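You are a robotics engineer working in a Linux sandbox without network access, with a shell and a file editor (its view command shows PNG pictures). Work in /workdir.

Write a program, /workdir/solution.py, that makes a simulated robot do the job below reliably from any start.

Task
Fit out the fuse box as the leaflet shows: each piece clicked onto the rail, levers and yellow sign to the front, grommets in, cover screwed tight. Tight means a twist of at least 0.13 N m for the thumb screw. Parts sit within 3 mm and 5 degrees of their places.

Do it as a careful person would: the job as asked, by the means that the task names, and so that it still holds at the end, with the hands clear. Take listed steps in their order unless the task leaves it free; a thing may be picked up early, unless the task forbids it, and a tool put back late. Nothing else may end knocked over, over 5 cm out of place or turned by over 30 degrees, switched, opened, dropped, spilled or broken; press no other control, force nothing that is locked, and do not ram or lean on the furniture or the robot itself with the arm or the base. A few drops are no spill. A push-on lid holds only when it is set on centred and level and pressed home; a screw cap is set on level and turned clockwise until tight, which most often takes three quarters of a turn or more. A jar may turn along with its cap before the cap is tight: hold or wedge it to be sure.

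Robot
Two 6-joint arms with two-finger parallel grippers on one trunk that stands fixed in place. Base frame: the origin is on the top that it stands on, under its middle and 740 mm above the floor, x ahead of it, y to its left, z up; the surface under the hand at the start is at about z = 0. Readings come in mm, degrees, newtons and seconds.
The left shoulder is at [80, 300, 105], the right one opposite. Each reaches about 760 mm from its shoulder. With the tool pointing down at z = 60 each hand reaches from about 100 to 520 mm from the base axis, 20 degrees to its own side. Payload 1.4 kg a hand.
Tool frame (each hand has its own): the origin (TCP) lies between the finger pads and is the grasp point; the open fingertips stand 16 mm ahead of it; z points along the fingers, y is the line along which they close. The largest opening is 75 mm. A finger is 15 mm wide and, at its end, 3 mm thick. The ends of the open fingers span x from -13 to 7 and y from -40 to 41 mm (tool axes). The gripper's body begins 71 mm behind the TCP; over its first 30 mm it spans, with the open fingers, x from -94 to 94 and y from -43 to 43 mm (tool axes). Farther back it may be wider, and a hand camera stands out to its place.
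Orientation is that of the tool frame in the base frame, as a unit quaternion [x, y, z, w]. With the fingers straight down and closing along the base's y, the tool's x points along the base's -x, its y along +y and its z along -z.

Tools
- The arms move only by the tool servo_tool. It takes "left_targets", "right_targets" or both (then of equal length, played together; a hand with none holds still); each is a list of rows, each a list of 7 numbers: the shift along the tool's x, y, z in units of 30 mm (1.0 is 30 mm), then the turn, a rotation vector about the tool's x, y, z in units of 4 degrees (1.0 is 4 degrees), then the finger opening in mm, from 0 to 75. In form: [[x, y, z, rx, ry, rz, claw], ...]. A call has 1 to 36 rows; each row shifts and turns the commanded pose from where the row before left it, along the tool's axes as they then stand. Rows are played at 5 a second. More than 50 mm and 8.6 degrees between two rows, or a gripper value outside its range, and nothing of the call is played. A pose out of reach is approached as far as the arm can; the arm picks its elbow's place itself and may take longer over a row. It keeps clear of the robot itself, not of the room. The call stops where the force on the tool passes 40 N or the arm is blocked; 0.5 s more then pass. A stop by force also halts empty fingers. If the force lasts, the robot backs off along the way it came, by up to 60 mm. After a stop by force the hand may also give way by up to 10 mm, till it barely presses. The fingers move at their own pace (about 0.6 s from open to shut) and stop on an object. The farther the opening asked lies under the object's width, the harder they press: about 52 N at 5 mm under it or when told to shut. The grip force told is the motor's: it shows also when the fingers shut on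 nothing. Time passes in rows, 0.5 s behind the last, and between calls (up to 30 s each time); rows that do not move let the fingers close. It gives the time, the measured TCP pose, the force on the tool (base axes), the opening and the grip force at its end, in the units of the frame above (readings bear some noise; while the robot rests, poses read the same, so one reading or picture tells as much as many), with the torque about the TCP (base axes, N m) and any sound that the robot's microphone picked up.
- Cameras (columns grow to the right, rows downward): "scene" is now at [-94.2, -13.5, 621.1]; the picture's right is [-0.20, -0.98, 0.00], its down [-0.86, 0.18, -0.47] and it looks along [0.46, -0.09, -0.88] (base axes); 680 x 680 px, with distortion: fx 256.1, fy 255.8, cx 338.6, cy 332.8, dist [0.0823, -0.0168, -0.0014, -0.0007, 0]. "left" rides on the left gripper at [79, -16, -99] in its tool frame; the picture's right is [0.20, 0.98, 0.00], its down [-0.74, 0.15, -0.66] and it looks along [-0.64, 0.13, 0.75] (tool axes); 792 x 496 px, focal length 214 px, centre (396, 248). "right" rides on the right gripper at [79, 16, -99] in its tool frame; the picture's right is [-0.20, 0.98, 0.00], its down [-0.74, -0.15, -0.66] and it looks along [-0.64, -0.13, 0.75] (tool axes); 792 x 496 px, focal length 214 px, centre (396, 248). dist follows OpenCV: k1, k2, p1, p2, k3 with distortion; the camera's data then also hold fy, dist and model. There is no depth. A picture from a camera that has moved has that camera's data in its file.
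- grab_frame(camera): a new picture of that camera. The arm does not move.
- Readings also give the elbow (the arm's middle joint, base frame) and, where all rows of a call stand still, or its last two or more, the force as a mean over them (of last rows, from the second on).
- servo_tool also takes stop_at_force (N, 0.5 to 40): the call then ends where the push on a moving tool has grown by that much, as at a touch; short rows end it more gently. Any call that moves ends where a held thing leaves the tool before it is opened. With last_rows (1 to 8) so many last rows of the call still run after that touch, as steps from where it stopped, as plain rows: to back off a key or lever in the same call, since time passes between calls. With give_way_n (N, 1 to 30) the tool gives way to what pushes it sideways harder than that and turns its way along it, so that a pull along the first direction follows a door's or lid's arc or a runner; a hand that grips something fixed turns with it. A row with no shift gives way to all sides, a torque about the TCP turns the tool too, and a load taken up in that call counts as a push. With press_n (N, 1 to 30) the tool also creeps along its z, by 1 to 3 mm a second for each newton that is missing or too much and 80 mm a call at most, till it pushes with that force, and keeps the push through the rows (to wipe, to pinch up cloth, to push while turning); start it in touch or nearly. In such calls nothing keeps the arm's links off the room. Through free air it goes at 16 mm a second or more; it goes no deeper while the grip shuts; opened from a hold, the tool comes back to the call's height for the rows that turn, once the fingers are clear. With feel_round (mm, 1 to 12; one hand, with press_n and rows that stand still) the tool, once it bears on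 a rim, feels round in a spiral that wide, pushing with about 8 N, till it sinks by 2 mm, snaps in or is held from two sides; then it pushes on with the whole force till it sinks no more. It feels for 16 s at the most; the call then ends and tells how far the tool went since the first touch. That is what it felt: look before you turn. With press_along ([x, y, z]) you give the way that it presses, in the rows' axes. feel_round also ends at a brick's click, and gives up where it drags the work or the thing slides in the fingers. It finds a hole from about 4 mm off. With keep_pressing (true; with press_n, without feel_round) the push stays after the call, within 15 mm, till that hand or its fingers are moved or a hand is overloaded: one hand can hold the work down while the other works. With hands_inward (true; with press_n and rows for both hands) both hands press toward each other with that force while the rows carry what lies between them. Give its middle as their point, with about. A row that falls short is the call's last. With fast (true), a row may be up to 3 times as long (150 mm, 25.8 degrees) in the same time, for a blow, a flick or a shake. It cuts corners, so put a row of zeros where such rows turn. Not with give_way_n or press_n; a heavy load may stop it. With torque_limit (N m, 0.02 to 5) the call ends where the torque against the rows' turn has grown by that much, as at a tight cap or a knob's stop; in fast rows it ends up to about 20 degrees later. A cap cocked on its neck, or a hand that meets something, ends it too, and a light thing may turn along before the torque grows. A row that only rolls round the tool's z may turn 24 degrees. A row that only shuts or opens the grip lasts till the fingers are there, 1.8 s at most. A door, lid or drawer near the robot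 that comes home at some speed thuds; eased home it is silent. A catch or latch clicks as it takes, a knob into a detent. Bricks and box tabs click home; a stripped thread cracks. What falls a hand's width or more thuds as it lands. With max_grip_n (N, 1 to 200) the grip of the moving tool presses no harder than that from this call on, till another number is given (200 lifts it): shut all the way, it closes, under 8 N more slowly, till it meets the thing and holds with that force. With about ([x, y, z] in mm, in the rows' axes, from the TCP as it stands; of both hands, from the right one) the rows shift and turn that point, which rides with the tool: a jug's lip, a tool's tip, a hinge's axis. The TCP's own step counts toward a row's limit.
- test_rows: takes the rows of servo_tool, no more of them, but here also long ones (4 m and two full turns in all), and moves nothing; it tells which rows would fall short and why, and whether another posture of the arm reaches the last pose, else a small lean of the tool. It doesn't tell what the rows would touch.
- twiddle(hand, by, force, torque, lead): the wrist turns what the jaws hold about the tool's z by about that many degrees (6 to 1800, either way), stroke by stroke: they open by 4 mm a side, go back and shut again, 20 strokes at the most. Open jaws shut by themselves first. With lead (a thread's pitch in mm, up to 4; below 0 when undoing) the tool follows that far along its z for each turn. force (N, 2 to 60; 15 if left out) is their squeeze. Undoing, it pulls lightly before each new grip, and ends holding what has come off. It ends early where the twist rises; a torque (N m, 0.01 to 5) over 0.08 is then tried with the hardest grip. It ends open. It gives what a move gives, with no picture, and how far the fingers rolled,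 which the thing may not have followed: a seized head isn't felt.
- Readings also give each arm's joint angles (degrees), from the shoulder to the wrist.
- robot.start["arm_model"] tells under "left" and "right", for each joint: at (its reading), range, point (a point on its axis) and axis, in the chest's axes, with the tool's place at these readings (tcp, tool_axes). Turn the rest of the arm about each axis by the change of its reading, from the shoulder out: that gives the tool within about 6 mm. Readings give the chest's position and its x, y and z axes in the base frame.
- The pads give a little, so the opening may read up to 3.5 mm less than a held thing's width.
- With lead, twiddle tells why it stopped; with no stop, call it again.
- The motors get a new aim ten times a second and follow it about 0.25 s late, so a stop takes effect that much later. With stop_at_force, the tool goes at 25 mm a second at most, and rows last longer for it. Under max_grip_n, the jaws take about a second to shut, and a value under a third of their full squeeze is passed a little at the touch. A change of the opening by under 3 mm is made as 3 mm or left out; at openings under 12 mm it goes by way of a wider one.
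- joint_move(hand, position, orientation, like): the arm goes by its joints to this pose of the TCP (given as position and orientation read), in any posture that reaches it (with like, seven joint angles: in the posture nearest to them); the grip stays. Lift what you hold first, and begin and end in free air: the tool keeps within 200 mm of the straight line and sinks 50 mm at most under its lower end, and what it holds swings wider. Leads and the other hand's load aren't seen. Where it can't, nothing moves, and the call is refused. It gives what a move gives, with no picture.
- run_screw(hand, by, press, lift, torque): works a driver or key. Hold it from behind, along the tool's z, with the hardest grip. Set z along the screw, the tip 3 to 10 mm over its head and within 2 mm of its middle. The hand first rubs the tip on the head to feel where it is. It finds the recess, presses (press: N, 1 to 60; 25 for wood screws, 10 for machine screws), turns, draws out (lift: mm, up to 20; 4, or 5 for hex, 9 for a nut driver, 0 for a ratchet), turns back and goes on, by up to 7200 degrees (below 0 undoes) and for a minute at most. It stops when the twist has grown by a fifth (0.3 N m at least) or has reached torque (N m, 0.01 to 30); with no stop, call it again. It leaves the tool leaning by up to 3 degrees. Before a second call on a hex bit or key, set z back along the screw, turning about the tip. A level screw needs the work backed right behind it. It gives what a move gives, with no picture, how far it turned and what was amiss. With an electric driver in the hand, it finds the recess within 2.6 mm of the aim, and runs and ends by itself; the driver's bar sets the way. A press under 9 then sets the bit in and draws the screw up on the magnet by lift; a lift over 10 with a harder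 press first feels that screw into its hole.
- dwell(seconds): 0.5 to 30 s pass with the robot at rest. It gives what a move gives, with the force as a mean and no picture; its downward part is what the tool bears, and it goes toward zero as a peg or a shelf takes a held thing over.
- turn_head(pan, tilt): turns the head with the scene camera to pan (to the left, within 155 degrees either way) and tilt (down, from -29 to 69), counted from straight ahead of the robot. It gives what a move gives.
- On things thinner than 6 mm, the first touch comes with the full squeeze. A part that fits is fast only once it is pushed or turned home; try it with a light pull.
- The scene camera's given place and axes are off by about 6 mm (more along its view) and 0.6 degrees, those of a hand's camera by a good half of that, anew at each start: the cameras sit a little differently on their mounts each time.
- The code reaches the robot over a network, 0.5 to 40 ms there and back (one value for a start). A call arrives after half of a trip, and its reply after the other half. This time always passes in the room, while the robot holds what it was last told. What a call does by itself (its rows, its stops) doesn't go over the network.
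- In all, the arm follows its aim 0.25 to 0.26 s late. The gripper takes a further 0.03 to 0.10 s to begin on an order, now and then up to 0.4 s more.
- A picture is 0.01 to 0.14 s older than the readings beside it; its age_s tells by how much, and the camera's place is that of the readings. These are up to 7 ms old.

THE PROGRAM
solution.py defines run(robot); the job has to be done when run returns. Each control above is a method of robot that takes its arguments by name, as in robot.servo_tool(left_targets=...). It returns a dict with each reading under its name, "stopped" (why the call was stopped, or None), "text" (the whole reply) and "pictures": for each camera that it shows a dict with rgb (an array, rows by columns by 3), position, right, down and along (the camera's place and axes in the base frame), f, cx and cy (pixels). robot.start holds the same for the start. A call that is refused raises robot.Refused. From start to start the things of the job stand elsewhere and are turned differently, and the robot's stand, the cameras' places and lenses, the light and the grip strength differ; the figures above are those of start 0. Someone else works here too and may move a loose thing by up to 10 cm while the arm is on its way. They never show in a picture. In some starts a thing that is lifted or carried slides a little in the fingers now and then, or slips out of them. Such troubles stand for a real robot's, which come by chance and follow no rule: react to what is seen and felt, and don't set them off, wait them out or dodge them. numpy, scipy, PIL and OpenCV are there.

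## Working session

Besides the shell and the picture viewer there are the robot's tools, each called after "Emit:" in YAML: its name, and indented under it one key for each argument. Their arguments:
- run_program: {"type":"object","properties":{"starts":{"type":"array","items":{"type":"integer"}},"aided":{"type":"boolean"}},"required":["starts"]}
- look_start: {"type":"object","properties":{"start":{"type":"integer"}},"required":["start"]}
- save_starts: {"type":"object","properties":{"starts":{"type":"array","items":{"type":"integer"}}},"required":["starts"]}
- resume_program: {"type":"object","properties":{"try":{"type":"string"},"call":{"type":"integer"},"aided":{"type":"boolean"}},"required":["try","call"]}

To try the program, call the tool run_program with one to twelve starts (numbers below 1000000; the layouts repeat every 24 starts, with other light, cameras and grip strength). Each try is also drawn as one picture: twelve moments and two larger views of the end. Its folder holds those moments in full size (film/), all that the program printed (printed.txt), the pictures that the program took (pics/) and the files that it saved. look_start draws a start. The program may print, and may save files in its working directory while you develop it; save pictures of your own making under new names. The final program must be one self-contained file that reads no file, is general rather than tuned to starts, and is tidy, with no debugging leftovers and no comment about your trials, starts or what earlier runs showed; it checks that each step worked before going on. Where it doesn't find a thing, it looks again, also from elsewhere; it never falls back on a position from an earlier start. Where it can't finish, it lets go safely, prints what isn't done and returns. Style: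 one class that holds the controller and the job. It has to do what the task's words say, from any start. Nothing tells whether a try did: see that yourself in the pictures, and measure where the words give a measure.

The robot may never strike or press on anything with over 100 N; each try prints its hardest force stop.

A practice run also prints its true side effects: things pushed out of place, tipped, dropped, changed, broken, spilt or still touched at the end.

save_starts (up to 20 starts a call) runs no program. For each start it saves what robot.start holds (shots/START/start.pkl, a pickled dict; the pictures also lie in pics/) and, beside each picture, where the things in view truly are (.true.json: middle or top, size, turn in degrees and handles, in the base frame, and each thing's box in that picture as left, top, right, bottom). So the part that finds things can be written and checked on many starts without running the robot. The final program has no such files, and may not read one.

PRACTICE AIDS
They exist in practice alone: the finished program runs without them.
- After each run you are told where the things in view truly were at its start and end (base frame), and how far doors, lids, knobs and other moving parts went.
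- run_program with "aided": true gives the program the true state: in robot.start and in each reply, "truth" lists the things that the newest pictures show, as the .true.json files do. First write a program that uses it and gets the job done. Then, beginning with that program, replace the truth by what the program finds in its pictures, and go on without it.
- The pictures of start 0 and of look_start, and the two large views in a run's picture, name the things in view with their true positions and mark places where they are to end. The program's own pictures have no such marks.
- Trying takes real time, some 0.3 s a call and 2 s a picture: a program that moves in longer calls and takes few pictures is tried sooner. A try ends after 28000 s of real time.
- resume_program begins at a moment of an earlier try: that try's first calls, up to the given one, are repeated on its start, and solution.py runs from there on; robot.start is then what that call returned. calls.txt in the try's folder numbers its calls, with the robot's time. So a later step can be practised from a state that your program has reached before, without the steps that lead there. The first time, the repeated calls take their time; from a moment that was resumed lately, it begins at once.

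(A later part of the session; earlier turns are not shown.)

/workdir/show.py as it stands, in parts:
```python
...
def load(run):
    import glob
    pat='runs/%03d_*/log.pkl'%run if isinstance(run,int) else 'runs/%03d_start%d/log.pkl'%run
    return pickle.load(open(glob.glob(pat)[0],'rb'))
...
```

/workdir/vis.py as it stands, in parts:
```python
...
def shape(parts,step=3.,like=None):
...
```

Emit:
run_program:
  starts: [72,73,74,75,76,77,78,79,80,81,82,83]

```text
start 72: the program ran to its end; ended at 2874 s after 1522 calls; force stops 0; side effects: none; picture: runs/055_start72/film.png
truly, at the start (base frame, mm): cable grommet middle [707.0, -506.0, 13.0], turned 84.0 degrees; cable grommet middle [775.0, -383.0, 13.0], turned -67.0 degrees; fuse box cover middle [595.0, -380.0, 10.0], turned 44.0 degrees; isolator middle [401.0, -7.0, 18.0], turned 101.0 degrees; trip switch middle [-28.0, 146.0, 18.0], turned -162.0 degrees; cooker trip middle [272.0, -15.0, 35.0], turned 126.0 degrees; ring trip middle [320.0, -329.0, 9.0], turned 114.0 degrees; heater trip middle [236.0, 154.0, 9.0], turned 107.0 degrees; shed trip middle [142.0, -222.0, 9.0], turned 122.0 degrees; lighting trip middle [152.0, 57.0, 9.0], turned -59.0 degrees; lighting trip middle [76.0, -99.0, 9.0], turned 63.0 degrees; blanking piece middle [311.0, 66.0, 9.0], turned 72.0 degrees; thumb screw middle [624.0, -525.0, 19.0], turned -45.0 degrees; thumb screw middle [663.0, -564.0, 19.0], turned -45.0 degrees; leaflet middle [552.0, 57.0, 133.0], turned -45.0 degrees
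truly, at the end (base frame, mm): cable grommet middle [387.0, -93.0, 56.0], turned 135.0 degrees; cable grommet middle [473.0, -178.0, 56.0], turned -45.0 degrees; fuse box cover middle [378.0, -188.0, 80.0], turned -45.0 degrees; isolator middle [436.0, -245.0, 55.0], turned -45.0 degrees; trip switch middle [410.0, -219.0, 55.0], turned -45.0 degrees; cooker trip middle [391.0, -200.0, 55.0], turned -45.0 degrees; ring trip middle [378.0, -187.0, 55.0], turned -45.0 degrees; heater trip middle [366.0, -175.0, 55.0], turned -45.0 degrees; shed trip middle [353.0, -162.0, 55.0], turned -45.0 degrees; lighting trip middle [340.0, -149.0, 55.0], turned -45.0 degrees; lighting trip middle [327.0, -136.0, 55.0], turned -45.0 degrees; blanking piece middle [315.0, -124.0, 51.0], turned -45.0 degrees; thumb screw middle [285.0, -94.0, 79.0], turned 92.0 degrees; thumb screw middle [472.0, -281.0, 78.0], turned -19.0 degrees
83 t304 SNATCH cost 3.9 slant 1 w 34 [-19.3  70. | 132 t402 SNATCH cost 20.7 slant 35 w 13 [ -4.    | 181 t484 DRAG red isolator [393.  -30.3] [ 42.4  | 258 t624 PASS yellow trip switch [-10.  169.5] | the yellow trip switch was out of  | the yellow trip switch slipped out | 583 t1217 PASS black shed trip [ 144.4 -238.9] | 586 t1237 LOOKOUT black shed trip | the black shed trip was out of rea | the green lighting trip slipped ou | the blanking piece slipped out. | the blanking piece does not click  | the cover is not where it was. | The fuse box is fitted out. | 1522 t2874 END cpu 630

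start 73: the program ran to its end; ended at 1083 s after 409 calls; force stops 0; side effects: none; picture: runs/055_start73/film.png
truly, at the start (base frame, mm): cable grommet middle [290.0, -65.0, 13.0], turned -117.0 degrees; cable grommet middle [394.0, -54.0, 13.0], turned -104.0 degrees; fuse box cover middle [273.0, 69.0, 10.0], turned 3.0 degrees; isolator middle [338.0, 661.0, 18.0], turned -94.0 degrees; trip switch middle [462.0, 697.0, 18.0], turned 58.0 degrees; cooker trip middle [223.0, 728.0, 9.0], turned 6.0 degrees; ring trip middle [422.0, 546.0, 9.0], turned -6.0 degrees; heater trip middle [95.0, 520.0, 9.0], turned -138.0 degrees; shed trip middle [74.0, 659.0, 9.0], turned -124.0 degrees; lighting trip middle [163.0, 855.0, 9.0], turned -72.0 degrees; lighting trip middle [303.0, 766.0, 9.0], turned -164.0 degrees; blanking piece middle [268.0, 558.0, 31.0], turned 71.0 degrees; thumb screw middle [220.0, -63.0, 19.0], turned -90.0 degrees; thumb screw middle [220.0, -117.0, 19.0], turned -90.0 degrees; leaflet middle [579.0, 400.0, 133.0], turned -90.0 degrees
truly, at the end (base frame, mm): cable grommet middle [358.0, 410.0, 56.0], turned 90.0 degrees; cable grommet middle [358.0, 290.0, 56.0], turned -90.0 degrees; fuse box cover middle [273.0, 69.0, 10.0], turned 3.0 degrees; isolator middle [285.0, 269.0, 55.0], turned -90.0 degrees; trip switch middle [462.0, 697.0, 18.0], turned 58.0 degrees; cooker trip middle [223.0, 728.0, 9.0], turned 6.0 degrees; ring trip middle [422.0, 546.0, 9.0], turned -6.0 degrees; heater trip middle [95.0, 520.0, 9.0], turned -138.0 degrees; shed trip middle [74.0, 659.0, 9.0], turned -124.0 degrees; lighting trip middle [163.0, 855.0, 9.0], turned -72.0 degrees; lighting trip middle [303.0,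 766.0, 9.0], turned -164.0 degrees; blanking piece middle [268.0, 558.0, 31.0], turned 71.0 degrees; thumb screw middle [220.0, -63.0, 19.0], turned -90.0 degrees; thumb screw middle [220.0, -117.0, 19.0], turned -90.0 degrees
194 t433 PASS yellow trip switch [443.1 665.1] | the yellow trip switch was out of  x2 | Stopped: no yellow trip switch is to be seen. | 409 t1083 END cpu 1277

start 74: the program ran to its end; ended at 0 s after 1 calls; force stops 0; side effects: none; picture: runs/055_start74/film.png
truly, at the start (base frame, mm): cable grommet middle [331.0, -112.0, 13.0], turned 63.0 degrees; cable grommet middle [280.0, -120.0, 13.0], turned -117.0 degrees; fuse box cover middle [349.0, 54.0, 10.0], turned -3.0 degrees; isolator middle [306.0, 580.0, 18.0], turned 180.0 degrees; trip switch middle [268.0, 853.0, 18.0], turned -97.0 degrees; cooker trip middle [65.0, 717.0, 9.0], turned 69.0 degrees; ring trip middle [60.0, 514.0, 9.0], turned 118.0 degrees; heater trip middle [347.0, 802.0, 9.0], turned 150.0 degrees; shed trip middle [201.0, 675.0, 9.0], turned 154.0 degrees; lighting trip middle [473.0, 777.0, 9.0], turned 104.0 degrees; lighting trip middle [449.0, 663.0, 9.0], turned -131.0 degrees; blanking piece middle [312.0, 669.0, 31.0], turned -115.0 degrees; thumb screw middle [220.0, -63.0, 19.0], turned -90.0 degrees; thumb screw middle [220.0, -117.0, 19.0], turned -90.0 degrees; leaflet middle [490.0, 384.0, 133.0], turned -88.0 degrees
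truly, at the end (base frame, mm): cable grommet middle [331.0, -112.0, 13.0], turned 63.0 degrees; cable grommet middle [280.0, -120.0, 13.0], turned -117.0 degrees; fuse box cover middle [349.0, 54.0, 10.0], turned -3.0 degrees; isolator middle [306.0, 580.0, 18.0], turned 180.0 degrees; trip switch middle [268.0, 853.0, 18.0], turned -97.0 degrees; cooker trip middle [65.0, 717.0, 9.0], turned 69.0 degrees; ring trip middle [60.0, 514.0, 9.0], turned 118.0 degrees; heater trip middle [347.0, 802.0, 9.0], turned 150.0 degrees; shed trip middle [201.0, 675.0, 9.0], turned 154.0 degrees; lighting trip middle [473.0, 777.0, 9.0], turned 104.0 degrees; lighting trip middle [449.0, 663.0, 9.0], turned -131.0 degrees; blanking piece middle [312.0, 669.0, 31.0], turned -115.0 degrees; thumb screw middle [220.0, -63.0, 19.0], turned -90.0 degrees; thumb screw middle [220.0, -117.0, 19.0], turned -90.0 degrees; leaflet middle [490.0, 384.0, 133.0], turned -88.0 degrees
Stopped: no such method. | Stopped: CRASH | 0 t0 END cpu 1

start 75: the program ran to its end; ended at 1696 s after 650 calls; force stops 0; side effects: none; picture: runs/055_start75/film.png
truly, at the start (base frame, mm): cable grommet middle [335.0, -82.0, 13.0], turned -92.0 degrees; cable grommet middle [295.0, -104.0, 13.0], turned -104.0 degrees; fuse box cover middle [230.0, 88.0, 10.0], turned -17.0 degrees; isolator middle [224.0, 823.0, 18.0], turned -111.0 degrees; trip switch middle [79.0, 514.0, 18.0], turned 18.0 degrees; cooker trip middle [251.0, 706.0, 9.0], turned 125.0 degrees; ring trip middle [217.0, 591.0, 9.0], turned 57.0 degrees; heater trip middle [134.0, 758.0, 9.0], turned 6.0 degrees; shed trip middle [343.0, 619.0, 9.0], turned -176.0 degrees; lighting trip middle [461.0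, 690.0, 9.0], turned -113.0 degrees; lighting trip middle [410.0, 837.0, 9.0], turned -54.0 degrees; blanking piece middle [414.0, 511.0, 9.0], turned -119.0 degrees; thumb screw middle [220.0, -63.0, 19.0], turned -90.0 degrees; thumb screw middle [220.0, -117.0, 19.0], turned -90.0 degrees; leaflet middle [579.0, 400.0, 133.0], turned -90.0 degrees
truly, at the end (base frame, mm): cable grommet middle [358.0, 410.0, 56.0], turned 90.0 degrees; cable grommet middle [358.0, 290.0, 56.0], turned -90.0 degrees; fuse box cover middle [230.0, 88.0, 10.0], turned -17.0 degrees; isolator middle [285.0, 269.0, 55.0], turned -90.0 degrees; trip switch middle [285.0, 305.0, 55.0], turned -90.0 degrees; cooker trip middle [232.0, 332.0, 51.0], turned 4.0 degrees; ring trip middle [217.0, 591.0, 9.0], turned 57.0 degrees; heater trip middle [134.0, 758.0, 9.0], turned 6.0 degrees; shed trip middle [343.0, 619.0, 9.0], turned -176.0 degrees; lighting trip middle [461.0, 690.0, 9.0], turned -113.0 degrees; lighting trip middle [410.0, 837.0, 9.0], turned -54.0 degrees; blanking piece middle [414.0, 511.0, 9.0], turned -119.0 degrees; thumb screw middle [220.0, -63.0, 19.0], turned -90.0 degrees; thumb screw middle [220.0, -117.0, 19.0], turned -90.0 degrees
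the orange cooker trip slipped out x3 | Stopped: no orange cooker trip is to be seen. | 650 t1696 END cpu 1687

start 76: the program ran to its end; ended at 3100 s after 723 calls; force stops 0; side effects: none; picture: runs/055_start76/film.png
truly, at the start (base frame, mm): cable grommet middle [317.0, -79.0, 13.0], turned -64.0 degrees; cable grommet middle [376.0, -119.0, 13.0], turned -58.0 degrees; fuse box cover middle [236.0, 59.0, 10.0], turned 7.0 degrees; isolator middle [536.0, 690.0, 18.0], turned -35.0 degrees; trip switch middle [0.0, 601.0, 18.0], turned 74.0 degrees; cooker trip middle [348.0, 870.0, 9.0], turned -3.0 degrees; ring trip middle [120.0, 750.0, 9.0], turned -165.0 degrees; heater trip middle [396.0, 550.0, 35.0], turned 74.0 degrees; shed trip middle [248.0, 665.0, 9.0], turned -151.0 degrees; lighting trip middle [385.0, 683.0, 9.0], turned -58.0 degrees; lighting trip middle [422.0, 457.0, 9.0], turned 25.0 degrees; blanking piece middle [236.0, 811.0, 31.0], turned 17.0 degrees; thumb screw middle [220.0, -63.0, 19.0], turned -90.0 degrees; thumb screw middle [220.0, -117.0, 19.0], turned -90.0 degrees; leaflet middle [579.0, 400.0, 133.0], turned -90.0 degrees
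truly, at the end (base frame, mm): cable grommet middle [359.0, 410.0, 56.0], turned 90.0 degrees; cable grommet middle [358.0, 290.0, 56.0], turned -90.0 degrees; fuse box cover middle [236.0, 59.0, 10.0], turned 7.0 degrees; isolator middle [401.0, 665.0, 35.0], turned -57.0 degrees; trip switch middle [0.0, 601.0, 18.0], turned 74.0 degrees; cooker trip middle [348.0, 870.0, 9.0], turned -3.0 degrees; ring trip middle [120.0, 750.0, 9.0], turned -165.0 degrees; heater trip middle [396.0, 550.0, 35.0], turned 74.0 degrees; shed trip middle [248.0, 665.0, 9.0], turned -151.0 degrees; lighting trip middle [385.0, 684.0, 9.0], turned -56.0 degrees; lighting trip middle [422.0, 457.0, 9.0], turned 25.0 degrees; blanking piece middle [236.0, 811.0, 31.0], turned 17.0 degrees; thumb screw middle [220.0, -63.0, 19.0], turned -90.0 degrees; thumb screw middle [220.0, -117.0, 19.0], turned -90.0 degrees
143 t362 DRAG red isolator [503.1 708.7] [-77.9  | the red isolator slipped out. | Stopped: no red isolator is to be seen. | 723 t3100 END cpu 3557

start 77: the program ran to its end; ended at 1790 s after 939 calls; force stops 0; side effects: none; picture: runs/055_start77/film.png
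truly, at the start (base frame, mm): cable grommet middle [199.0, -675.0, 13.0], turned -82.0 degrees; cable grommet middle [325.0, -784.0, 13.0], turned -21.0 degrees; fuse box cover middle [386.0, -635.0, 10.0], turned 3.0 degrees; isolator middle [410.0, -367.0, 18.0], turned -177.0 degrees; trip switch middle [409.0, -265.0, 18.0], turned 0.0 degrees; cooker trip middle [114.0, -154.0, 9.0], turned -136.0 degrees; ring trip middle [439.0, 133.0, 9.0], turned 40.0 degrees; heater trip middle [216.0, 141.0, 9.0], turned 74.0 degrees; shed trip middle [288.0, -83.0, 9.0], turned 124.0 degrees; lighting trip middle [322.0, 170.0, 9.0], turned 170.0 degrees; lighting trip middle [119.0, 9.0, 9.0], turned -80.0 degrees; blanking piece middle [435.0, -40.0, 9.0], turned 113.0 degrees; thumb screw middle [220.0, -763.0, 19.0], turned -90.0 degrees; thumb screw middle [220.0, -817.0, 19.0], turned -90.0 degrees; leaflet middle [568.0, -314.0, 133.0], turned -92.0 degrees
truly, at the end (base frame, mm): fuse box cover middle [285.0, -350.0, 80.0], turned -90.0 degrees; isolator middle [285.0, -431.0, 55.0], turned -90.0 degrees; trip switch middle [285.0, -395.0, 55.0], turned -90.0 degrees; ring trip middle [285.0, -350.0, 55.0], turned -90.0 degrees; lighting trip middle [285.0, -278.0, 55.0], turned -90.0 degrees; blanking piece middle [285.0, -260.0, 51.0], turned -90.0 degrees; thumb screw middle [285.0, -218.0, 83.0], turned 51.0 degrees
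the red isolator slipped out. | the orange cooker trip slipped out | the screw does not find its thread | the hand is held up. x4 | the thumb screw did not stay as it | 897 t1661 DRAG thumb screw [ 407.2 -518.1] [-9.1 | 908 t1687 DRAG thumb screw [ 412.3 -482.3] [30.3 | the thumb screw is not where it wa | 930 t1760 LOOKOUT thumb screw | 933 t1775 LOOKOUT thumb screw | the thumb screw is not where it wa | Stopped: no more tries. | 939 t1790 END cpu 574

start 78: the program ran to its end; ended at 1961 s after 1019 calls; force stops 0; side effects: none; picture: runs/055_start78/film.png
truly, at the start (base frame, mm): cable grommet middle [295.0, -101.0, 13.0], turned -75.0 degrees; cable grommet middle [396.0, -80.0, 13.0], turned -121.0 degrees; fuse box cover middle [374.0, 72.0, 10.0], turned 3.0 degrees; isolator middle [201.0, 654.0, 18.0], turned -9.0 degrees; trip switch middle [410.0, 650.0, 18.0], turned -103.0 degrees; cooker trip middle [542.0, 718.0, 9.0], turned -60.0 degrees; ring trip middle [298.0, 592.0, 9.0], turned -1.0 degrees; heater trip middle [179.0, 872.0, 9.0], turned 142.0 degrees; shed trip middle [45.0, 676.0, 9.0], turned 58.0 degrees; lighting trip middle [72.0, 490.0, 9.0], turned 96.0 degrees; lighting trip middle [425.0, 516.0, 9.0], turned -7.0 degrees; blanking piece middle [350.0, 828.0, 9.0], turned -86.0 degrees; thumb screw middle [220.0, -63.0, 19.0], turned -90.0 degrees; thumb screw middle [220.0, -117.0, 19.0], turned -90.0 degrees; leaflet middle [579.0, 415.0, 133.0], turned -90.0 degrees
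truly, at the end (base frame, mm): fuse box cover middle [286.0, 350.0, 80.0], turned -90.0 degrees; isolator middle [285.0, 269.0, 55.0], turned -90.0 degrees; trip switch middle [285.0, 305.0, 55.0], turned -90.0 degrees; cooker trip middle [285.0, 332.0, 55.0], turned -90.0 degrees; ring trip middle [285.0, 350.0, 55.0], turned -90.0 degrees; heater trip middle [285.0, 368.0, 55.0], turned -90.0 degrees; shed trip middle [285.0, 386.0, 55.0], turned -90.0 degrees; lighting trip middle [285.0, 404.0, 55.0], turned -90.0 degrees; lighting trip middle [285.0, 422.0, 55.0], turned -90.0 degrees; thumb screw middle [285.0, 218.0, 78.0], turned -164.0 degrees
the yellow trip switch slipped out | the blanking piece is not where it | 749 t1318 DRAG thumb screw [ 219.4 -111.8] [-42. | the thumb screw is not where it wa | The fuse box is fitted out. | 1019 t1961 END cpu 391

start 79: the program ran to its end; ended at 1905 s after 1065 calls; force stops 0; side effects: none; picture: runs/055_start79/film.png
truly, at the start (base frame, mm): cable grommet middle [432.0, -84.0, 13.0], turned -72.0 degrees; cable grommet middle [303.0, -111.0, 13.0], turned -70.0 degrees; fuse box cover middle [378.0, 64.0, 10.0], turned 2.0 degrees; isolator middle [13.0, 487.0, 18.0], turned 2.0 degrees; trip switch middle [407.0, 459.0, 18.0], turned -170.0 degrees; cooker trip middle [127.0, 462.0, 9.0], turned 142.0 degrees; ring trip middle [59.0, 666.0, 9.0], turned 103.0 degrees; heater trip middle [205.0, 664.0, 9.0], turned -19.0 degrees; shed trip middle [331.0, 588.0, 9.0], turned -22.0 degrees; lighting trip middle [164.0, 888.0, 9.0], turned 43.0 degrees; lighting trip middle [395.0, 842.0, 9.0], turned -54.0 degrees; blanking piece middle [506.0, 688.0, 9.0], turned -47.0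 degrees; thumb screw middle [220.0, -63.0, 19.0], turned -90.0 degrees; thumb screw middle [220.0, -117.0, 19.0], turned -90.0 degrees; leaflet middle [585.0, 392.0, 133.0], turned -89.0 degrees
truly, at the end (base frame, mm): fuse box cover middle [284.0, 351.0, 80.0], turned -90.0 degrees; isolator middle [285.0, 269.0, 55.0], turned -90.0 degrees; trip switch middle [285.0, 305.0, 55.0], turned -90.0 degrees; cooker trip middle [285.0, 332.0, 55.0], turned -90.0 degrees; ring trip middle [285.0, 350.0, 55.0], turned -90.0 degrees; heater trip middle [285.0, 368.0, 55.0], turned -90.0 degrees; shed trip middle [285.0, 386.0, 55.0], turned -90.0 degrees; lighting trip middle [285.0, 422.0, 55.0], turned -90.0 degrees; lighting trip middle [285.0, 404.0, 55.0], turned -90.0 degrees; blanking piece middle [285.0, 440.0, 51.0], turned -90.0 degrees; thumb screw middle [285.0, 482.0, 78.0], turned -4.0 degrees; thumb screw middle [285.0, 218.0, 79.0], turned -96.0 degrees
the purple ring trip slipped out. | The fuse box is fitted out. | 1065 t1905 END cpu 333

start 80: the program ran to its end; ended at 1766 s after 948 calls; force stops 0; side effects: none; picture: runs/055_start80/film.png
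truly, at the start (base frame, mm): cable grommet middle [449.0, -86.0, 13.0], turned -139.0 degrees; cable grommet middle [288.0, -95.0, 13.0], turned -107.0 degrees; fuse box cover middle [347.0, 52.0, 10.0], turned -2.0 degrees; isolator middle [482.0, 694.0, 18.0], turned 90.0 degrees; trip switch middle [146.0, 873.0, 18.0], turned 99.0 degrees; cooker trip middle [85.0, 741.0, 9.0], turned -160.0 degrees; ring trip middle [143.0, 544.0, 9.0], turned 115.0 degrees; heater trip middle [476.0, 803.0, 9.0], turned 163.0 degrees; shed trip middle [287.0, 687.0, 9.0], turned -94.0 degrees; lighting trip middle [366.0, 584.0, 9.0], turned 84.0 degrees; lighting trip middle [302.0, 814.0, 9.0], turned -109.0 degrees; blanking piece middle [172.0, 651.0, 31.0], turned -72.0 degrees; thumb screw middle [220.0, -63.0, 19.0], turned -90.0 degrees; thumb screw middle [220.0, -117.0, 19.0], turned -90.0 degrees; leaflet middle [565.0, 381.0, 133.0], turned -89.0 degrees
truly, at the end (base frame, mm): fuse box cover middle [285.0, 351.0, 80.0], turned -90.0 degrees; isolator middle [285.0, 269.0, 55.0], turned -90.0 degrees; trip switch middle [285.0, 305.0, 55.0], turned -90.0 degrees; cooker trip middle [285.0, 332.0, 55.0], turned -90.0 degrees; ring trip middle [285.0, 350.0, 55.0], turned -90.0 degrees; heater trip middle [285.0, 368.0, 55.0], turned -90.0 degrees; shed trip middle [285.0, 386.0, 55.0], turned -90.0 degrees; lighting trip middle [285.0, 422.0, 55.0], turned -90.0 degrees; lighting trip middle [285.0, 404.0, 55.0], turned -90.0 degrees; blanking piece middle [285.0, 440.0, 51.0], turned -90.0 degrees; thumb screw middle [285.0, 482.0, 79.0], turned 19.0 degrees; thumb screw middle [285.0, 218.0, 79.0], turned -118.0 degrees
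The fuse box is fitted out. | 948 t1766 END cpu 310

start 81: the program ran to its end; ended at 2175 s after 1113 calls; force stops 0; side effects: none; picture: runs/055_start81/film.png
truly, at the start (base frame, mm): cable grommet middle [297.0, -71.0, 13.0], turned -29.0 degrees; cable grommet middle [427.0, -67.0, 13.0], turned -125.0 degrees; fuse box cover middle [315.0, 53.0, 10.0], turned 1.0 degrees; isolator middle [419.0, 375.0, 18.0], turned -23.0 degrees; trip switch middle [122.0, 717.0, 18.0], turned 125.0 degrees; cooker trip middle [233.0, 705.0, 9.0], turned 177.0 degrees; ring trip middle [72.0, 500.0, 9.0], turned 160.0 degrees; heater trip middle [329.0, 821.0, 9.0], turned -71.0 degrees; shed trip middle [197.0, 583.0, 9.0], turned -72.0 degrees; lighting trip middle [414.0, 522.0, 9.0], turned -95.0 degrees; lighting trip middle [216.0, 893.0, 9.0], turned 3.0 degrees; blanking piece middle [328.0, 615.0, 9.0], turned 90.0 degrees; thumb screw middle [220.0, -63.0, 19.0], turned -90.0 degrees; thumb screw middle [220.0, -117.0, 19.0], turned -90.0 degrees; leaflet middle [579.0, 400.0, 133.0], turned -90.0 degrees
truly, at the end (base frame, mm): fuse box cover middle [285.0, 350.0, 80.0], turned -90.0 degrees; isolator middle [285.0, 269.0, 55.0], turned -90.0 degrees; trip switch middle [285.0, 305.0, 55.0], turned -90.0 degrees; cooker trip middle [285.0, 332.0, 55.0], turned -90.0 degrees; ring trip middle [285.0, 350.0, 55.0], turned -90.0 degrees; heater trip middle [285.0, 368.0, 55.0], turned -90.0 degrees; shed trip middle [285.0, 386.0, 55.0], turned -90.0 degrees; lighting trip middle [285.0, 422.0, 55.0], turned -90.0 degrees; lighting trip middle [285.0, 404.0, 55.0], turned -90.0 degrees; blanking piece middle [285.0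, 440.0, 51.0], turned -90.0 degrees; thumb screw middle [285.0, 482.0, 78.0], turned -59.0 degrees; thumb screw middle [285.0, 218.0, 79.0], turned 114.0 degrees
the purple ring trip slipped out. | the blue heater trip slipped out. | the black shed trip slipped out. | the green lighting trip slipped ou | the green lighting trip did not st | the thumb screw slipped out. | the screw does not get tight. | The fuse box is fitted out. | 1113 t2175 END cpu 471

start 82: the program ran to its end; ended at 1938 s after 1002 calls; force stops 0; side effects: none; picture: runs/055_start82/film.png
truly, at the start (base frame, mm): cable grommet middle [257.0, -163.0, 13.0], turned -82.0 degrees; cable grommet middle [362.0, -165.0, 13.0], turned -85.0 degrees; fuse box cover middle [294.0, 3.0, 10.0], turned -5.0 degrees; isolator middle [329.0, 535.0, 18.0], turned -132.0 degrees; trip switch middle [454.0, 637.0, 18.0], turned 111.0 degrees; cooker trip middle [190.0, 607.0, 9.0], turned -65.0 degrees; ring trip middle [23.0, 548.0, 9.0], turned -19.0 degrees; heater trip middle [358.0, 770.0, 9.0], turned 39.0 degrees; shed trip middle [28.0, 688.0, 9.0], turned 128.0 degrees; lighting trip middle [390.0, 349.0, 9.0], turned -52.0 degrees; lighting trip middle [181.0, 521.0, 9.0], turned 62.0 degrees; blanking piece middle [133.0, 814.0, 9.0], turned 3.0 degrees; thumb screw middle [170.0, -113.0, 19.0], turned -90.0 degrees; thumb screw middle [170.0, -167.0, 19.0], turned -90.0 degrees; leaflet middle [529.0, 350.0, 133.0], turned -90.0 degrees
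truly, at the end (base frame, mm): fuse box cover middle [235.0, 300.0, 80.0], turned -90.0 degrees; isolator middle [235.0, 219.0, 55.0], turned -90.0 degrees; trip switch middle [235.0, 255.0, 55.0], turned -90.0 degrees; cooker trip middle [235.0, 282.0, 55.0], turned -90.0 degrees; ring trip middle [235.0, 300.0, 55.0], turned -90.0 degrees; heater trip middle [235.0, 318.0, 55.0], turned -90.0 degrees; blanking piece middle [235.0, 390.0, 51.0], turned -90.0 degrees; thumb screw middle [235.0, 168.0, 79.0], turned -60.0 degrees
604 t1114 DRAG green lighting trip [367.3 369.1] | The fuse box is fitted out. | 1002 t1938 END cpu 395

start 83: the program ran to its end; ended at 2086 s after 1022 calls; force stops 0; side effects: none; picture: runs/055_start83/film.png
truly, at the start (base frame, mm): cable grommet middle [407.0, -67.0, 13.0], turned -98.0 degrees; cable grommet middle [343.0, -91.0, 13.0], turned -106.0 degrees; fuse box cover middle [317.0, 47.0, 10.0], turned -2.0 degrees; isolator middle [383.0, 585.0, 18.0], turned 132.0 degrees; trip switch middle [492.0, 789.0, 18.0], turned -109.0 degrees; cooker trip middle [414.0, 393.0, 9.0], turned 91.0 degrees; ring trip middle [414.0, 671.0, 9.0], turned -15.0 degrees; heater trip middle [135.0, 703.0, 9.0], turned 44.0 degrees; shed trip middle [250.0, 735.0, 9.0], turned -168.0 degrees; lighting trip middle [34.0, 516.0, 9.0], turned -27.0 degrees; lighting trip middle [257.0, 864.0, 9.0], turned 107.0 degrees; blanking piece middle [270.0, 618.0, 9.0], turned 166.0 degrees; thumb screw middle [220.0, -63.0, 19.0], turned -90.0 degrees; thumb screw middle [220.0, -117.0, 19.0], turned -90.0 degrees; leaflet middle [579.0, 400.0, 133.0], turned -90.0 degrees
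truly, at the end (base frame, mm): fuse box cover middle [285.0, 350.0, 80.0], turned -90.0 degrees; isolator middle [285.0, 269.0, 55.0], turned -90.0 degrees; trip switch middle [285.0, 305.0, 55.0], turned -90.0 degrees; cooker trip middle [285.0, 332.0, 55.0], turned -90.0 degrees; ring trip middle [285.0, 350.0, 55.0], turned -90.0 degrees; heater trip middle [285.0, 368.0, 55.0], turned -90.0 degrees; shed trip middle [285.0, 386.0, 55.0], turned -90.0 degrees; lighting trip middle [285.0, 404.0, 55.0], turned -90.0 degrees; lighting trip middle [285.0, 422.0, 55.0], turned -90.0 degrees; thumb screw middle [285.0, 218.0, 78.0], turned 154.0 degrees
the cover is not where it was. | the screw does not get tight. | The fuse box is fitted out. | 1022 t2086 END cpu 424
```

```bash
cd /workdir; cat runs/055_start74/log.txt | tail -20; cat runs/055_start74/calls.txt; cat runs/055_start74/printed.txt; ls runs/055_start74 runs/055_start74/pics
```

```text
    self.stand_clear()
    ~~~~~~~~~~~~~~~~^^
  File "/workdir/core.py", line 2190, in stand_clear
    self.recover(None)
    ~~~~~~~~~~~~^^^^^^
  File "/workdir/harness.py", line 121, in recover
    super().recover(thing)
    ~~~~~~~~~~~~~~~^^^^^^^
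  File "/workdir/core.py", line 2150, in recover
    self.set_fingers(min(75, round(self.width) + 20))
    ~~~~~~~~~~~~~~~~^^^^^^^^^^^^^^^^^^^^^^^^^^^^^^^^^
  File "/workdir/core.py", line 1021, in set_fingers
    self.play([self.aimed()] * 3, max_grip_n=force)
    ~~~~~~~~~^^^^^^^^^^^^^^^^^^^^^^^^^^^^^^^^^^^^^^
  File "/workdir/harness.py", line 37, in play
    a0=s.arm.aim.copy(); q0=s.motors()
       ^^^^^^^^^^^^^^
AttributeError: 'NoneType' object has no attribute 'copy'
Stopped: CRASH
0 t0 END cpu 1
Stopped: no such method. | Stopped: CRASH | 0 t0 END cpu 1
runs/055_start74:
film
film.png
log
log.txt
pics
printed.txt
solution.py

runs/055_start74/pics:
000_left.json
000_left.png
000_right.json
000_right.png
000_scene.json
000_scene.pngcat: runs/055_start74/calls.txt: No such file or directory
```

```bash
cd /workdir; awk '/CHECKPOINT s2/,0' runs/055_start73/log.txt | grep -vE " box 0| id \[.*None|agreement" | cut -c1-170 | head -50
```

```text
194 t433 CHECKPOINT s2 call 194
194 t433 plan yellow trip switch left cost inf lean 12 w 45 final 1.6s
194 t433 plan yellow trip switch left cost inf lean 12 w 45 final 1.6s
194 t433 plan yellow trip switch left cost inf lean 12 w 45 final 1.4s
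194 t433 PASS yellow trip switch [443.1 665.1]
229 t498 plan yellow trip switch right cost inf lean 12 w 45 final 5.0s
229 t498 plan yellow trip switch right cost inf lean 12 w 45 final 7.5s
229 t498 plan yellow trip switch right cost inf lean 12 w 45 final 6.8s
Trying again: the yellow trip switch was out of reach.
229 t498 RECOVER yellow trip switch held False w 74.9 tool [387.8 197.6 331.5]
230 t498   truth []
231 t514 plan yellow trip switch right cost inf lean 12 w 45 final 6.2s
Trying again: the yellow trip switch was out of reach.
231 t514 RECOVER yellow trip switch held False w 74.9 tool [388.  197.1 331.4]
232 t514   truth []
240 t534 #50 see screw holder True 0.78 moved [ 1.  -1.3  0.8  0.  -0.1 -0.5] facing 0.0 
240 t534 #50 see thumb screw True 0.88 moved [ 0.4 -1.2  0.4 -0.1 -0.2  0. ] facing 0.0 
240 t534 #50 see screw holder True 0.78 moved [ 0.1 -0.  -0.1  0.  -0.  -0. ] facing 0.0 
240 t534 #50 see thumb screw True 0.57 moved [ 0.4 -1.5  0.3 -0.1 -0.1  0. ] facing 0.0 
243 t541 #51 leaflet 67 
250 t552 #53 see cover True 0.97 moved [ 1.3  0.6 -1.5  0.1  0.1 -0.1] facing 5.0 
250 t552 #53 see screw holder True 0.72 moved [-0.2 -0.7 -0.2 -0.1  0.  -0.3] facing 0.0 
250 t552 #53 see thumb screw True 0.85 moved [ 0.9 -0.6 -0.4  0.   0.1  0. ] facing 0.0 
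250 t552 #53 see screw holder True 0.72 moved [ 0. -0.  0. -0. -0. -0.] facing 0.0 
250 t552 #53 see thumb screw True 0.83 moved [ 0.4 -1.4 -0.1  0.   0.1  0. ] facing 0.0 
253 t565 #54 leaflet 114 
253 t565 #54 see cover True 0.88 moved [-1.7 -0.2  1.4  0.2  0.1  0.1] facing 15.1 
253 t565 #54 see screw holder True 0.85 moved [-0.4  0.3 -0.5 -0.6  0.   0.2] facing 0.0 
253 t565 #54 see thumb screw True 0.70 moved [-0.6  0.7 -0.1 -0.1 -0.2 -0. ] facing 0.0 
253 t565 #54 see screw holder True 0.85 moved [ 0.   0.1  0.1 -0.  -0.   0. ] facing 0.0 
253 t565 #54 see thumb screw True 0.76 moved [-0.6  1.1 -0.1 -0.1 -0.1 -0. ] facing 0.0 
298 t705 #67 see screw holder True 0.99 moved [0.5 0.3 0.8 0.2 0.  0.3] facing 0.0 
298 t705 #67 see thumb screw True 0.71 moved [0.1 0.3 1.2 0.  0.1 0. ] facing 0.0 
301 t714 #68 see screw holder True 0.82 moved [-0.1  1.  -0.3  0.  -0.  -0.3] facing 0.0 
301 t714 #68 see thumb screw True 0.71 moved [-0.   0.9 -0.5 -0.   0.1  0. ] facing 0.0 
301 t714 #68 see screw holder True 0.88 moved [ 0.  -0.7 -0.   0.   0.  -0.2] facing 0.0 
301 t714 #68 see thumb screw True 0.80 moved [ 0.8  0.7  0.3  0.1  0.  -0. ] facing 0.0 
308 t730 #70 see cover True 0.84 moved [-1.7  1.3 -1.4 -0.3  0.   0.1] facing 15.1 
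308 t730 #70 id [477.1 354.4] 20 -> thumb screw | blan 0.42/104/0.31/0.1 blan 0.74/78/0.38/0.5 thum 0.54/94/0.41/0.6
312 t755 #71 leaflet 124 
312 t755 #71 see cover True 0.93 moved [ 2.1 -0.9  1.   0.2  0.1 -0. ] facing 15.8 
315 t764 #72 see screw holder True 0.93 moved [-0.  -1.  -0.3  0.3  0.   0. ] facing 0.0 
315 t764 #72 see screw holder True 0.87 moved [-0. -0. -0. -0. -0. -0.] facing 0.0 
315 t764 #72 see thumb screw True 0.74 moved [-1.2 -1.6 -0.1  0.1 -0.1 -0. ] facing 0.0 
315 t764   stand 0.87/58/0.73
318 t778 #73 leaflet 161 
318 t778 #73 see screw holder True 0.75 moved [ 0.2  0.8  0.1 -0.3 -0.   0.2] facing 0.0 
318 t778 #73 see thumb screw True 0.65 moved [ 0.4  0.6 -0.3 -0.  -0.2 -0. ] facing 0.0 
318 t778   stand 0.68/85/0.82
330 t802 #76 see screw holder False 0.39 moved [ 0. -0. -0. -0.  0.  0.] facing 0.0 
```

```bash
cd /workdir; head -12 runs/055_start74/log.txt | cut -c1-200; cat runs/055_start74/pics/000_scene.json | head -c 900; echo; cat runs/055_start73/pics/000_scene.json | head -c 900; cat > solution.py <<'EOF'
def run(robot):
    print([k for k in robot.start if 'head' in k], [l for l in robot.start['text'].split('\n') if 'head' in l][:3], [m for m in dir(robot) if not m.startswith('_')])
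    try: print(robot.turn_head(pan=0, tilt=55)['text'][-60:])
    except Exception as e: print('ERR', type(e), e)
EOF
```

```text
Stopped: no such method.
Not done: cable grommet, cable grommet, red isolator, yellow trip switch, orange cooker trip, purple ring trip, blue heater trip, black shed trip, green lighting trip, green lighting trip, blanking pi
0 t0 RECOVER None held False w 75.0 tool [397.4 296.7 124.8]
Traceback (most recent call last):
  File "/workdir/harness.py", line 153, in full
    s.work()
    ~~~~~~^^
  File "/workdir/core.py", line 2208, in work
    self.stand_clear()
    ~~~~~~~~~~~~~~~~^^
  File "/workdir/core.py", line 2190, in stand_clear
    self.recover(None)
{"position": [-260.5, 1111.8, 1220.6], "right": [-0.7915, -0.6112, 0.0], "down": [-0.4791, 0.6205, -0.6208], "along": [0.3794, -0.4914, -0.784], "f": 822.0, "cx": 338.6, "cy": 332.8, "fy": 821.1, "dist": [0.0823, -0.0168, -0.0014, -0.0007, 0], "model": "radial", "age_s": 0.093}
{"position": [-98.7, 47.2, 632.2], "right": [0.6096, -0.7927, 0.0], "down": [-0.6348, -0.4881, -0.5989], "along": [0.4748, 0.3651, -0.8008], "f": 262.4, "cx": 338.6, "cy": 332.8, "fy": 262.1, "dist": [0.0823, -0.0168, -0.0014, -0.0007, 0], "model": "radial", "age_s": 0.036}
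```

Emit:
run_program:
  starts: [74]

```text
start 74: the program ran to its end; ended at 0 s after 1 calls; force stops 0; side effects: none; picture: runs/056_start74/film.png
truly, at the start (base frame, mm): cable grommet middle [331.0, -112.0, 13.0], turned 63.0 degrees; cable grommet middle [280.0, -120.0, 13.0], turned -117.0 degrees; fuse box cover middle [349.0, 54.0, 10.0], turned -3.0 degrees; isolator middle [306.0, 580.0, 18.0], turned 180.0 degrees; trip switch middle [268.0, 853.0, 18.0], turned -97.0 degrees; cooker trip middle [65.0, 717.0, 9.0], turned 69.0 degrees; ring trip middle [60.0, 514.0, 9.0], turned 118.0 degrees; heater trip middle [347.0, 802.0, 9.0], turned 150.0 degrees; shed trip middle [201.0, 675.0, 9.0], turned 154.0 degrees; lighting trip middle [473.0, 777.0, 9.0], turned 104.0 degrees; lighting trip middle [449.0, 663.0, 9.0], turned -131.0 degrees; blanking piece middle [312.0, 669.0, 31.0], turned -115.0 degrees; thumb screw middle [220.0, -63.0, 19.0], turned -90.0 degrees; thumb screw middle [220.0, -117.0, 19.0], turned -90.0 degrees; leaflet middle [490.0, 384.0, 133.0], turned -88.0 degrees
truly, at the end (base frame, mm): cable grommet middle [331.0, -112.0, 13.0], turned 63.0 degrees; cable grommet middle [280.0, -120.0, 13.0], turned -117.0 degrees; fuse box cover middle [349.0, 54.0, 10.0], turned -3.0 degrees; isolator middle [306.0, 580.0, 18.0], turned 180.0 degrees; trip switch middle [268.0, 853.0, 18.0], turned -97.0 degrees; cooker trip middle [65.0, 717.0, 9.0], turned 69.0 degrees; ring trip middle [60.0, 514.0, 9.0], turned 118.0 degrees; heater trip middle [347.0, 802.0, 9.0], turned 150.0 degrees; shed trip middle [201.0, 675.0, 9.0], turned 154.0 degrees; lighting trip middle [473.0, 777.0, 9.0],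 turned 104.0 degrees; lighting trip middle [449.0, 663.0, 9.0], turned -131.0 degrees; blanking piece middle [312.0, 669.0, 31.0], turned -115.0 degrees; thumb screw middle [220.0, -63.0, 19.0], turned -90.0 degrees; thumb screw middle [220.0, -117.0, 19.0], turned -90.0 degrees; leaflet middle [490.0, 384.0, 133.0], turned -88.0 degrees
[] [] ['Refused', 'start']
ERR <class '__main__.Refused'> no such method
```

Emit:
save_starts:
  starts: [74,100,101,102,103,104,105,106,107,108,109,110,111,112,113,114,115,116,117,118]

```text
shots/74: start.pkl, pics/000_scene.true.json, pics/000_right.true.json, pics/000_left.true.json
shots/100: start.pkl, pics/000_scene.true.json, pics/000_right.true.json, pics/000_left.true.json
shots/101: start.pkl, pics/000_scene.true.json, pics/000_right.true.json, pics/000_left.true.json
shots/102: start.pkl, pics/000_scene.true.json, pics/000_right.true.json, pics/000_left.true.json
shots/103: start.pkl, pics/000_scene.true.json, pics/000_right.true.json, pics/000_left.true.json
shots/104: start.pkl, pics/000_scene.true.json, pics/000_right.true.json, pics/000_left.true.json
shots/105: start.pkl, pics/000_scene.true.json, pics/000_right.true.json, pics/000_left.true.json
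shots/106: start.pkl, pics/000_scene.true.json, pics/000_right.true.json, pics/000_left.true.json
shots/107: start.pkl, pics/000_scene.true.json, pics/000_right.true.json, pics/000_left.true.json
shots/108: start.pkl, pics/000_scene.true.json, pics/000_right.true.json, pics/000_left.true.json
shots/109: start.pkl, pics/000_scene.true.json, pics/000_right.true.json, pics/000_left.true.json
shots/110: start.pkl, pics/000_scene.true.json, pics/000_right.true.json, pics/000_left.true.json
shots/111: start.pkl, pics/000_scene.true.json, pics/000_right.true.json, pics/000_left.true.json
shots/112: start.pkl, pics/000_scene.true.json, pics/000_right.true.json, pics/000_left.true.json
shots/113: start.pkl, pics/000_scene.true.json, pics/000_right.true.json, pics/000_left.true.json
shots/114: start.pkl, pics/000_scene.true.json, pics/000_right.true.json, pics/000_left.true.json
shots/115: start.pkl, pics/000_scene.true.json, pics/000_right.true.json, pics/000_left.true.json
shots/116: start.pkl, pics/000_scene.true.json, pics/000_right.true.json, pics/000_left.true.json
shots/117: start.pkl, pics/000_scene.true.json, pics/000_right.true.json, pics/000_left.true.json
shots/118: start.pkl, pics/000_scene.true.json, pics/000_right.true.json, pics/000_left.true.json
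```

View /workdir/runs/056_start74/pics/000_scene.png

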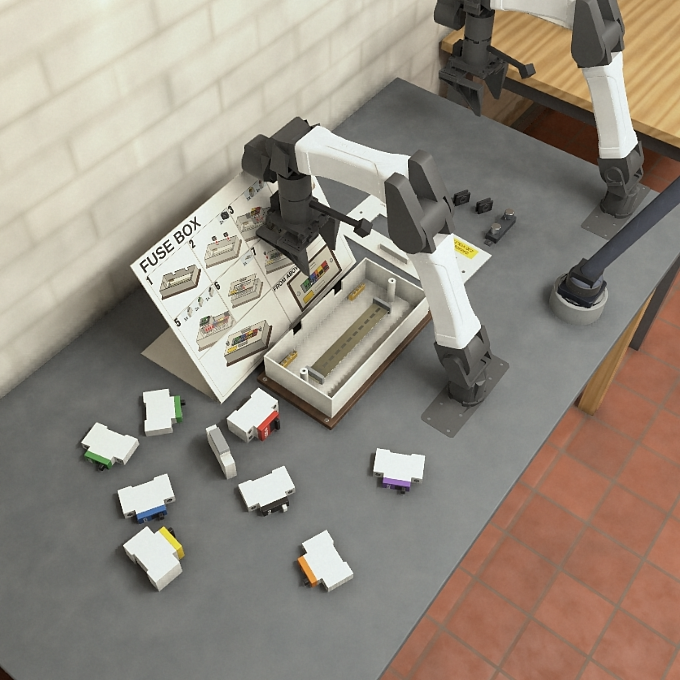

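```bash
cd /workdir; cat > t_cams.py <<'EOF'
import pickle,glob,sys,numpy as np
for n in sorted(int(p.split('/')[1]) for p in glob.glob('shots/*')):
    if n<int(sys.argv[1]): continue
    s=pickle.load(open('shots/%d/start.pkl'%n,'rb')); P=s['pictures']; p=P['scene']
    head=[k for k in s if 'head' in k]
    odd=not head or abs(p['f']-256)>30 or any(abs(P[h]['f']-214)>20 or P[h]['rgb'].shape!=(496,792,3) for h in('left','right'))
    if odd or len(sys.argv)>2: print(n,n%24,head,np.round(p['position']),round(p['f']),p['rgb'].shape[:2],[(round(P[h]['f']),P[h]['rgb'].shape[:2],'dist' in P[h]) for h in('left','right') if h in P])
EOF
python t_cams.py 0; echo; python t_cams.py 100 all | head -8
```

```text
3 3 ['head pan, tilt'] [-98.  40. 628.] 330 (680, 680) [(214, (496, 792), False), (214, (496, 792), False)]
5 5 ['head pan, tilt'] [-94. -34. 629.] 308 (680, 680) [(214, (496, 792), False), (214, (496, 792), False)]
6 6 ['head pan, tilt'] [-102.   38.  624.] 301 (680, 680) [(214, (496, 792), False), (214, (496, 792), False)]
7 7 ['head pan, tilt'] [-101.   42.  626.] 306 (680, 680) [(214, (496, 792), False), (214, (496, 792), False)]
8 8 ['head pan, tilt'] [-97.  36. 627.] 294 (680, 680) [(214, (496, 792), False), (214, (496, 792), False)]
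11 11 ['head pan, tilt'] [-98.  38. 626.] 324 (680, 680) [(214, (496, 792), False), (214, (496, 792), False)]
12 12 ['head pan, tilt'] [-103.   38.  622.] 312 (680, 680) [(214, (496, 792), False), (214, (496, 792), False)]
16 16 ['head pan, tilt'] [-94.  38. 630.] 308 (680, 680) [(214, (496, 792), False), (214, (496, 792), False)]
17 17 ['head pan, tilt'] [-106.   38.  620.] 344 (680, 680) [(214, (496, 792), False), (214, (496, 792), False)]
18 18 ['head pan, tilt'] [-96.  46. 634.] 306 (680, 680) [(214, (496, 792), False), (214, (496, 792), False)]
19 19 ['head pan, tilt'] [-100.   44.  629.] 288 (680, 680) [(214, (496, 792), False), (214, (496, 792), False)]
74 2 [] [-260. 1112. 1221.] 822 (680, 680) [(214, (496, 792), False), (214, (496, 792), False)]
100 4 ['head pan, tilt'] [-100.   42.  628.] 297 (680, 680) [(214, (496, 792), False), (214, (496, 792), False)]
103 7 ['head pan, tilt'] [-97.  44. 632.] 317 (680, 680) [(214, (496, 792), False), (214, (496, 792), False)]
104 8 ['head pan, tilt'] [-96.  35. 627.] 318 (680, 680) [(214, (496, 792), False), (214, (496, 792), False)]
106 10 ['head pan, tilt'] [-105.   35.  619.] 311 (680, 680) [(214, (496, 792), False), (214, (496, 792), False)]
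108 12 ['head pan, tilt'] [-107.   36.  619.] 342 (680, 680) [(214, (496, 792), False), (214, (496, 792), False)]
109 13 ['head pan, tilt'] [-100.   43.  628.] 343 (680, 680) [(214, (496, 792), False), (214, (496, 792), False)]
113 17 ['head pan, tilt'] [-105.   39.  621.] 288 (680, 680) [(214, (496, 792), False), (214, (496, 792), False)]
115 19 ['head pan, tilt'] [-101.   41.  626.] 324 (680, 680) [(214, (496, 792), False), (214, (496, 792), False)]
117 21 ['head pan, tilt'] [-93.  42. 635.] 332 (680, 680) [(214, (496, 792), False), (214, (496, 792), False)]
118 22 ['head pan, tilt'] [-105.   38.  621.] 341 (680, 680) [(214, (496, 792), False), (214, (496, 792), False)]

100 4 ['head pan, tilt'] [-100.   42.  628.] 297 (680, 680) [(214, (496, 792), False), (214, (496, 792), False)]
101 5 ['head pan, tilt'] [-103.  -29.  618.] 250 (680, 680) [(214, (496, 792), False), (214, (496, 792), False)]
102 6 ['head pan, tilt'] [-97.  41. 629.] 271 (680, 680) [(214, (496, 792), False), (214, (496, 792), False)]
103 7 ['head pan, tilt'] [-97.  44. 632.] 317 (680, 680) [(214, (496, 792), False), (214, (496, 792), False)]
104 8 ['head pan, tilt'] [-96.  35. 627.] 318 (680, 680) [(214, (496, 792), False), (214, (496, 792), False)]
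105 9 ['head pan, tilt'] [-103.   40.  623.] 254 (680, 680) [(214, (496, 792), False), (214, (496, 792), False)]
106 10 ['head pan, tilt'] [-105.   35.  619.] 311 (680, 680) [(214, (496, 792), False), (214, (496, 792), False)]
107 11 ['head pan, tilt'] [-103.   38.  622.] 251 (680, 680) [(214, (496, 792), False), (214, (496, 792), False)]
```

Emit:
save_starts:
  starts: [122,146,170,194,218,242,266,290,120,144,168,192,125,149,173,121,123,145,147,119]

```text
shots/122: start.pkl, pics/000_scene.true.json, pics/000_right.true.json, pics/000_left.true.json
shots/146: start.pkl, pics/000_scene.true.json, pics/000_right.true.json, pics/000_left.true.json
shots/170: start.pkl, pics/000_scene.true.json, pics/000_right.true.json, pics/000_left.true.json
shots/194: start.pkl, pics/000_scene.true.json, pics/000_right.true.json, pics/000_left.true.json
shots/218: start.pkl, pics/000_scene.true.json, pics/000_right.true.json, pics/000_left.true.json
shots/242: start.pkl, pics/000_scene.true.json, pics/000_right.true.json, pics/000_left.true.json
shots/266: start.pkl, pics/000_scene.true.json, pics/000_right.true.json, pics/000_left.true.json
shots/290: start.pkl, pics/000_scene.true.json, pics/000_right.true.json, pics/000_left.true.json
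shots/120: start.pkl, pics/000_scene.true.json, pics/000_right.true.json, pics/000_left.true.json
shots/144: start.pkl, pics/000_scene.true.json, pics/000_right.true.json, pics/000_left.true.json
shots/168: start.pkl, pics/000_scene.true.json, pics/000_right.true.json, pics/000_left.true.json
shots/192: start.pkl, pics/000_scene.true.json, pics/000_right.true.json, pics/000_left.true.json
shots/125: start.pkl, pics/000_scene.true.json, pics/000_right.true.json, pics/000_left.true.json
shots/149: start.pkl, pics/000_scene.true.json, pics/000_right.true.json, pics/000_left.true.json
shots/173: start.pkl, pics/000_scene.true.json, pics/000_right.true.json, pics/000_left.true.json
shots/121: start.pkl, pics/000_scene.true.json, pics/000_right.true.json, pics/000_left.true.json
shots/123: start.pkl, pics/000_scene.true.json, pics/000_right.true.json, pics/000_left.true.json
shots/145: start.pkl, pics/000_scene.true.json, pics/000_right.true.json, pics/000_left.true.json
shots/147: start.pkl, pics/000_scene.true.json, pics/000_right.true.json, pics/000_left.true.json
shots/119: start.pkl, pics/000_scene.true.json, pics/000_right.true.json, pics/000_left.true.json
```

```bash
cd /workdir; sed -i 's/odd=not head or abs(p\[.f.\]-256)>30 or/odd=not head or abs(p["f"]-290)>70 or/' t_cams.py; python t_cams.py 0; python t_cams.py 119 all | cut -c1-60
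```

```text
74 2 [] [-260. 1112. 1221.] 822 (680, 680) [(214, (496, 792), False), (214, (496, 792), False)]
119 23 ['head pan, tilt'] [-92.  41. 634.] 291 (680, 680) [(
120 0 ['head pan, tilt'] [-92.  -9. 623.] 247 (680, 680) [(2
121 1 ['head pan, tilt'] [-97.  46. 633.] 257 (680, 680) [(2
122 2 ['head pan, tilt'] [-100.   41.  626.] 266 (680, 680) 
123 3 ['head pan, tilt'] [-97.  40. 629.] 303 (680, 680) [(2
125 5 ['head pan, tilt'] [-99. -32. 623.] 317 (680, 680) [(2
144 0 ['head pan, tilt'] [-99.  -5. 616.] 266 (680, 680) [(2
145 1 ['head pan, tilt'] [-105.   44.  624.] 247 (680, 680) 
146 2 ['head pan, tilt'] [-94.  43. 634.] 295 (680, 680) [(2
147 3 ['head pan, tilt'] [-98.  35. 625.] 247 (680, 680) [(2
149 5 ['head pan, tilt'] [-106.  -28.  616.] 256 (680, 680) 
168 0 ['head pan, tilt'] [-95.  -8. 620.] 312 (680, 680) [(2
170 2 ['head pan, tilt'] [-98.  41. 628.] 329 (680, 680) [(2
173 5 ['head pan, tilt'] [-99. -28. 621.] 262 (680, 680) [(2
192 0 ['head pan, tilt'] [-98.  -7. 617.] 287 (680, 680) [(2
194 2 ['head pan, tilt'] [-99.  41. 628.] 338 (680, 680) [(2
218 2 ['head pan, tilt'] [-96.  45. 634.] 247 (680, 680) [(2
242 2 ['head pan, tilt'] [-99.  39. 626.] 283 (680, 680) [(2
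266 2 ['head pan, tilt'] [-100.   40.  626.] 270 (680, 680) 
290 2 ['head pan, tilt'] [-93.  45. 637.] 272 (680, 680) [(2
```

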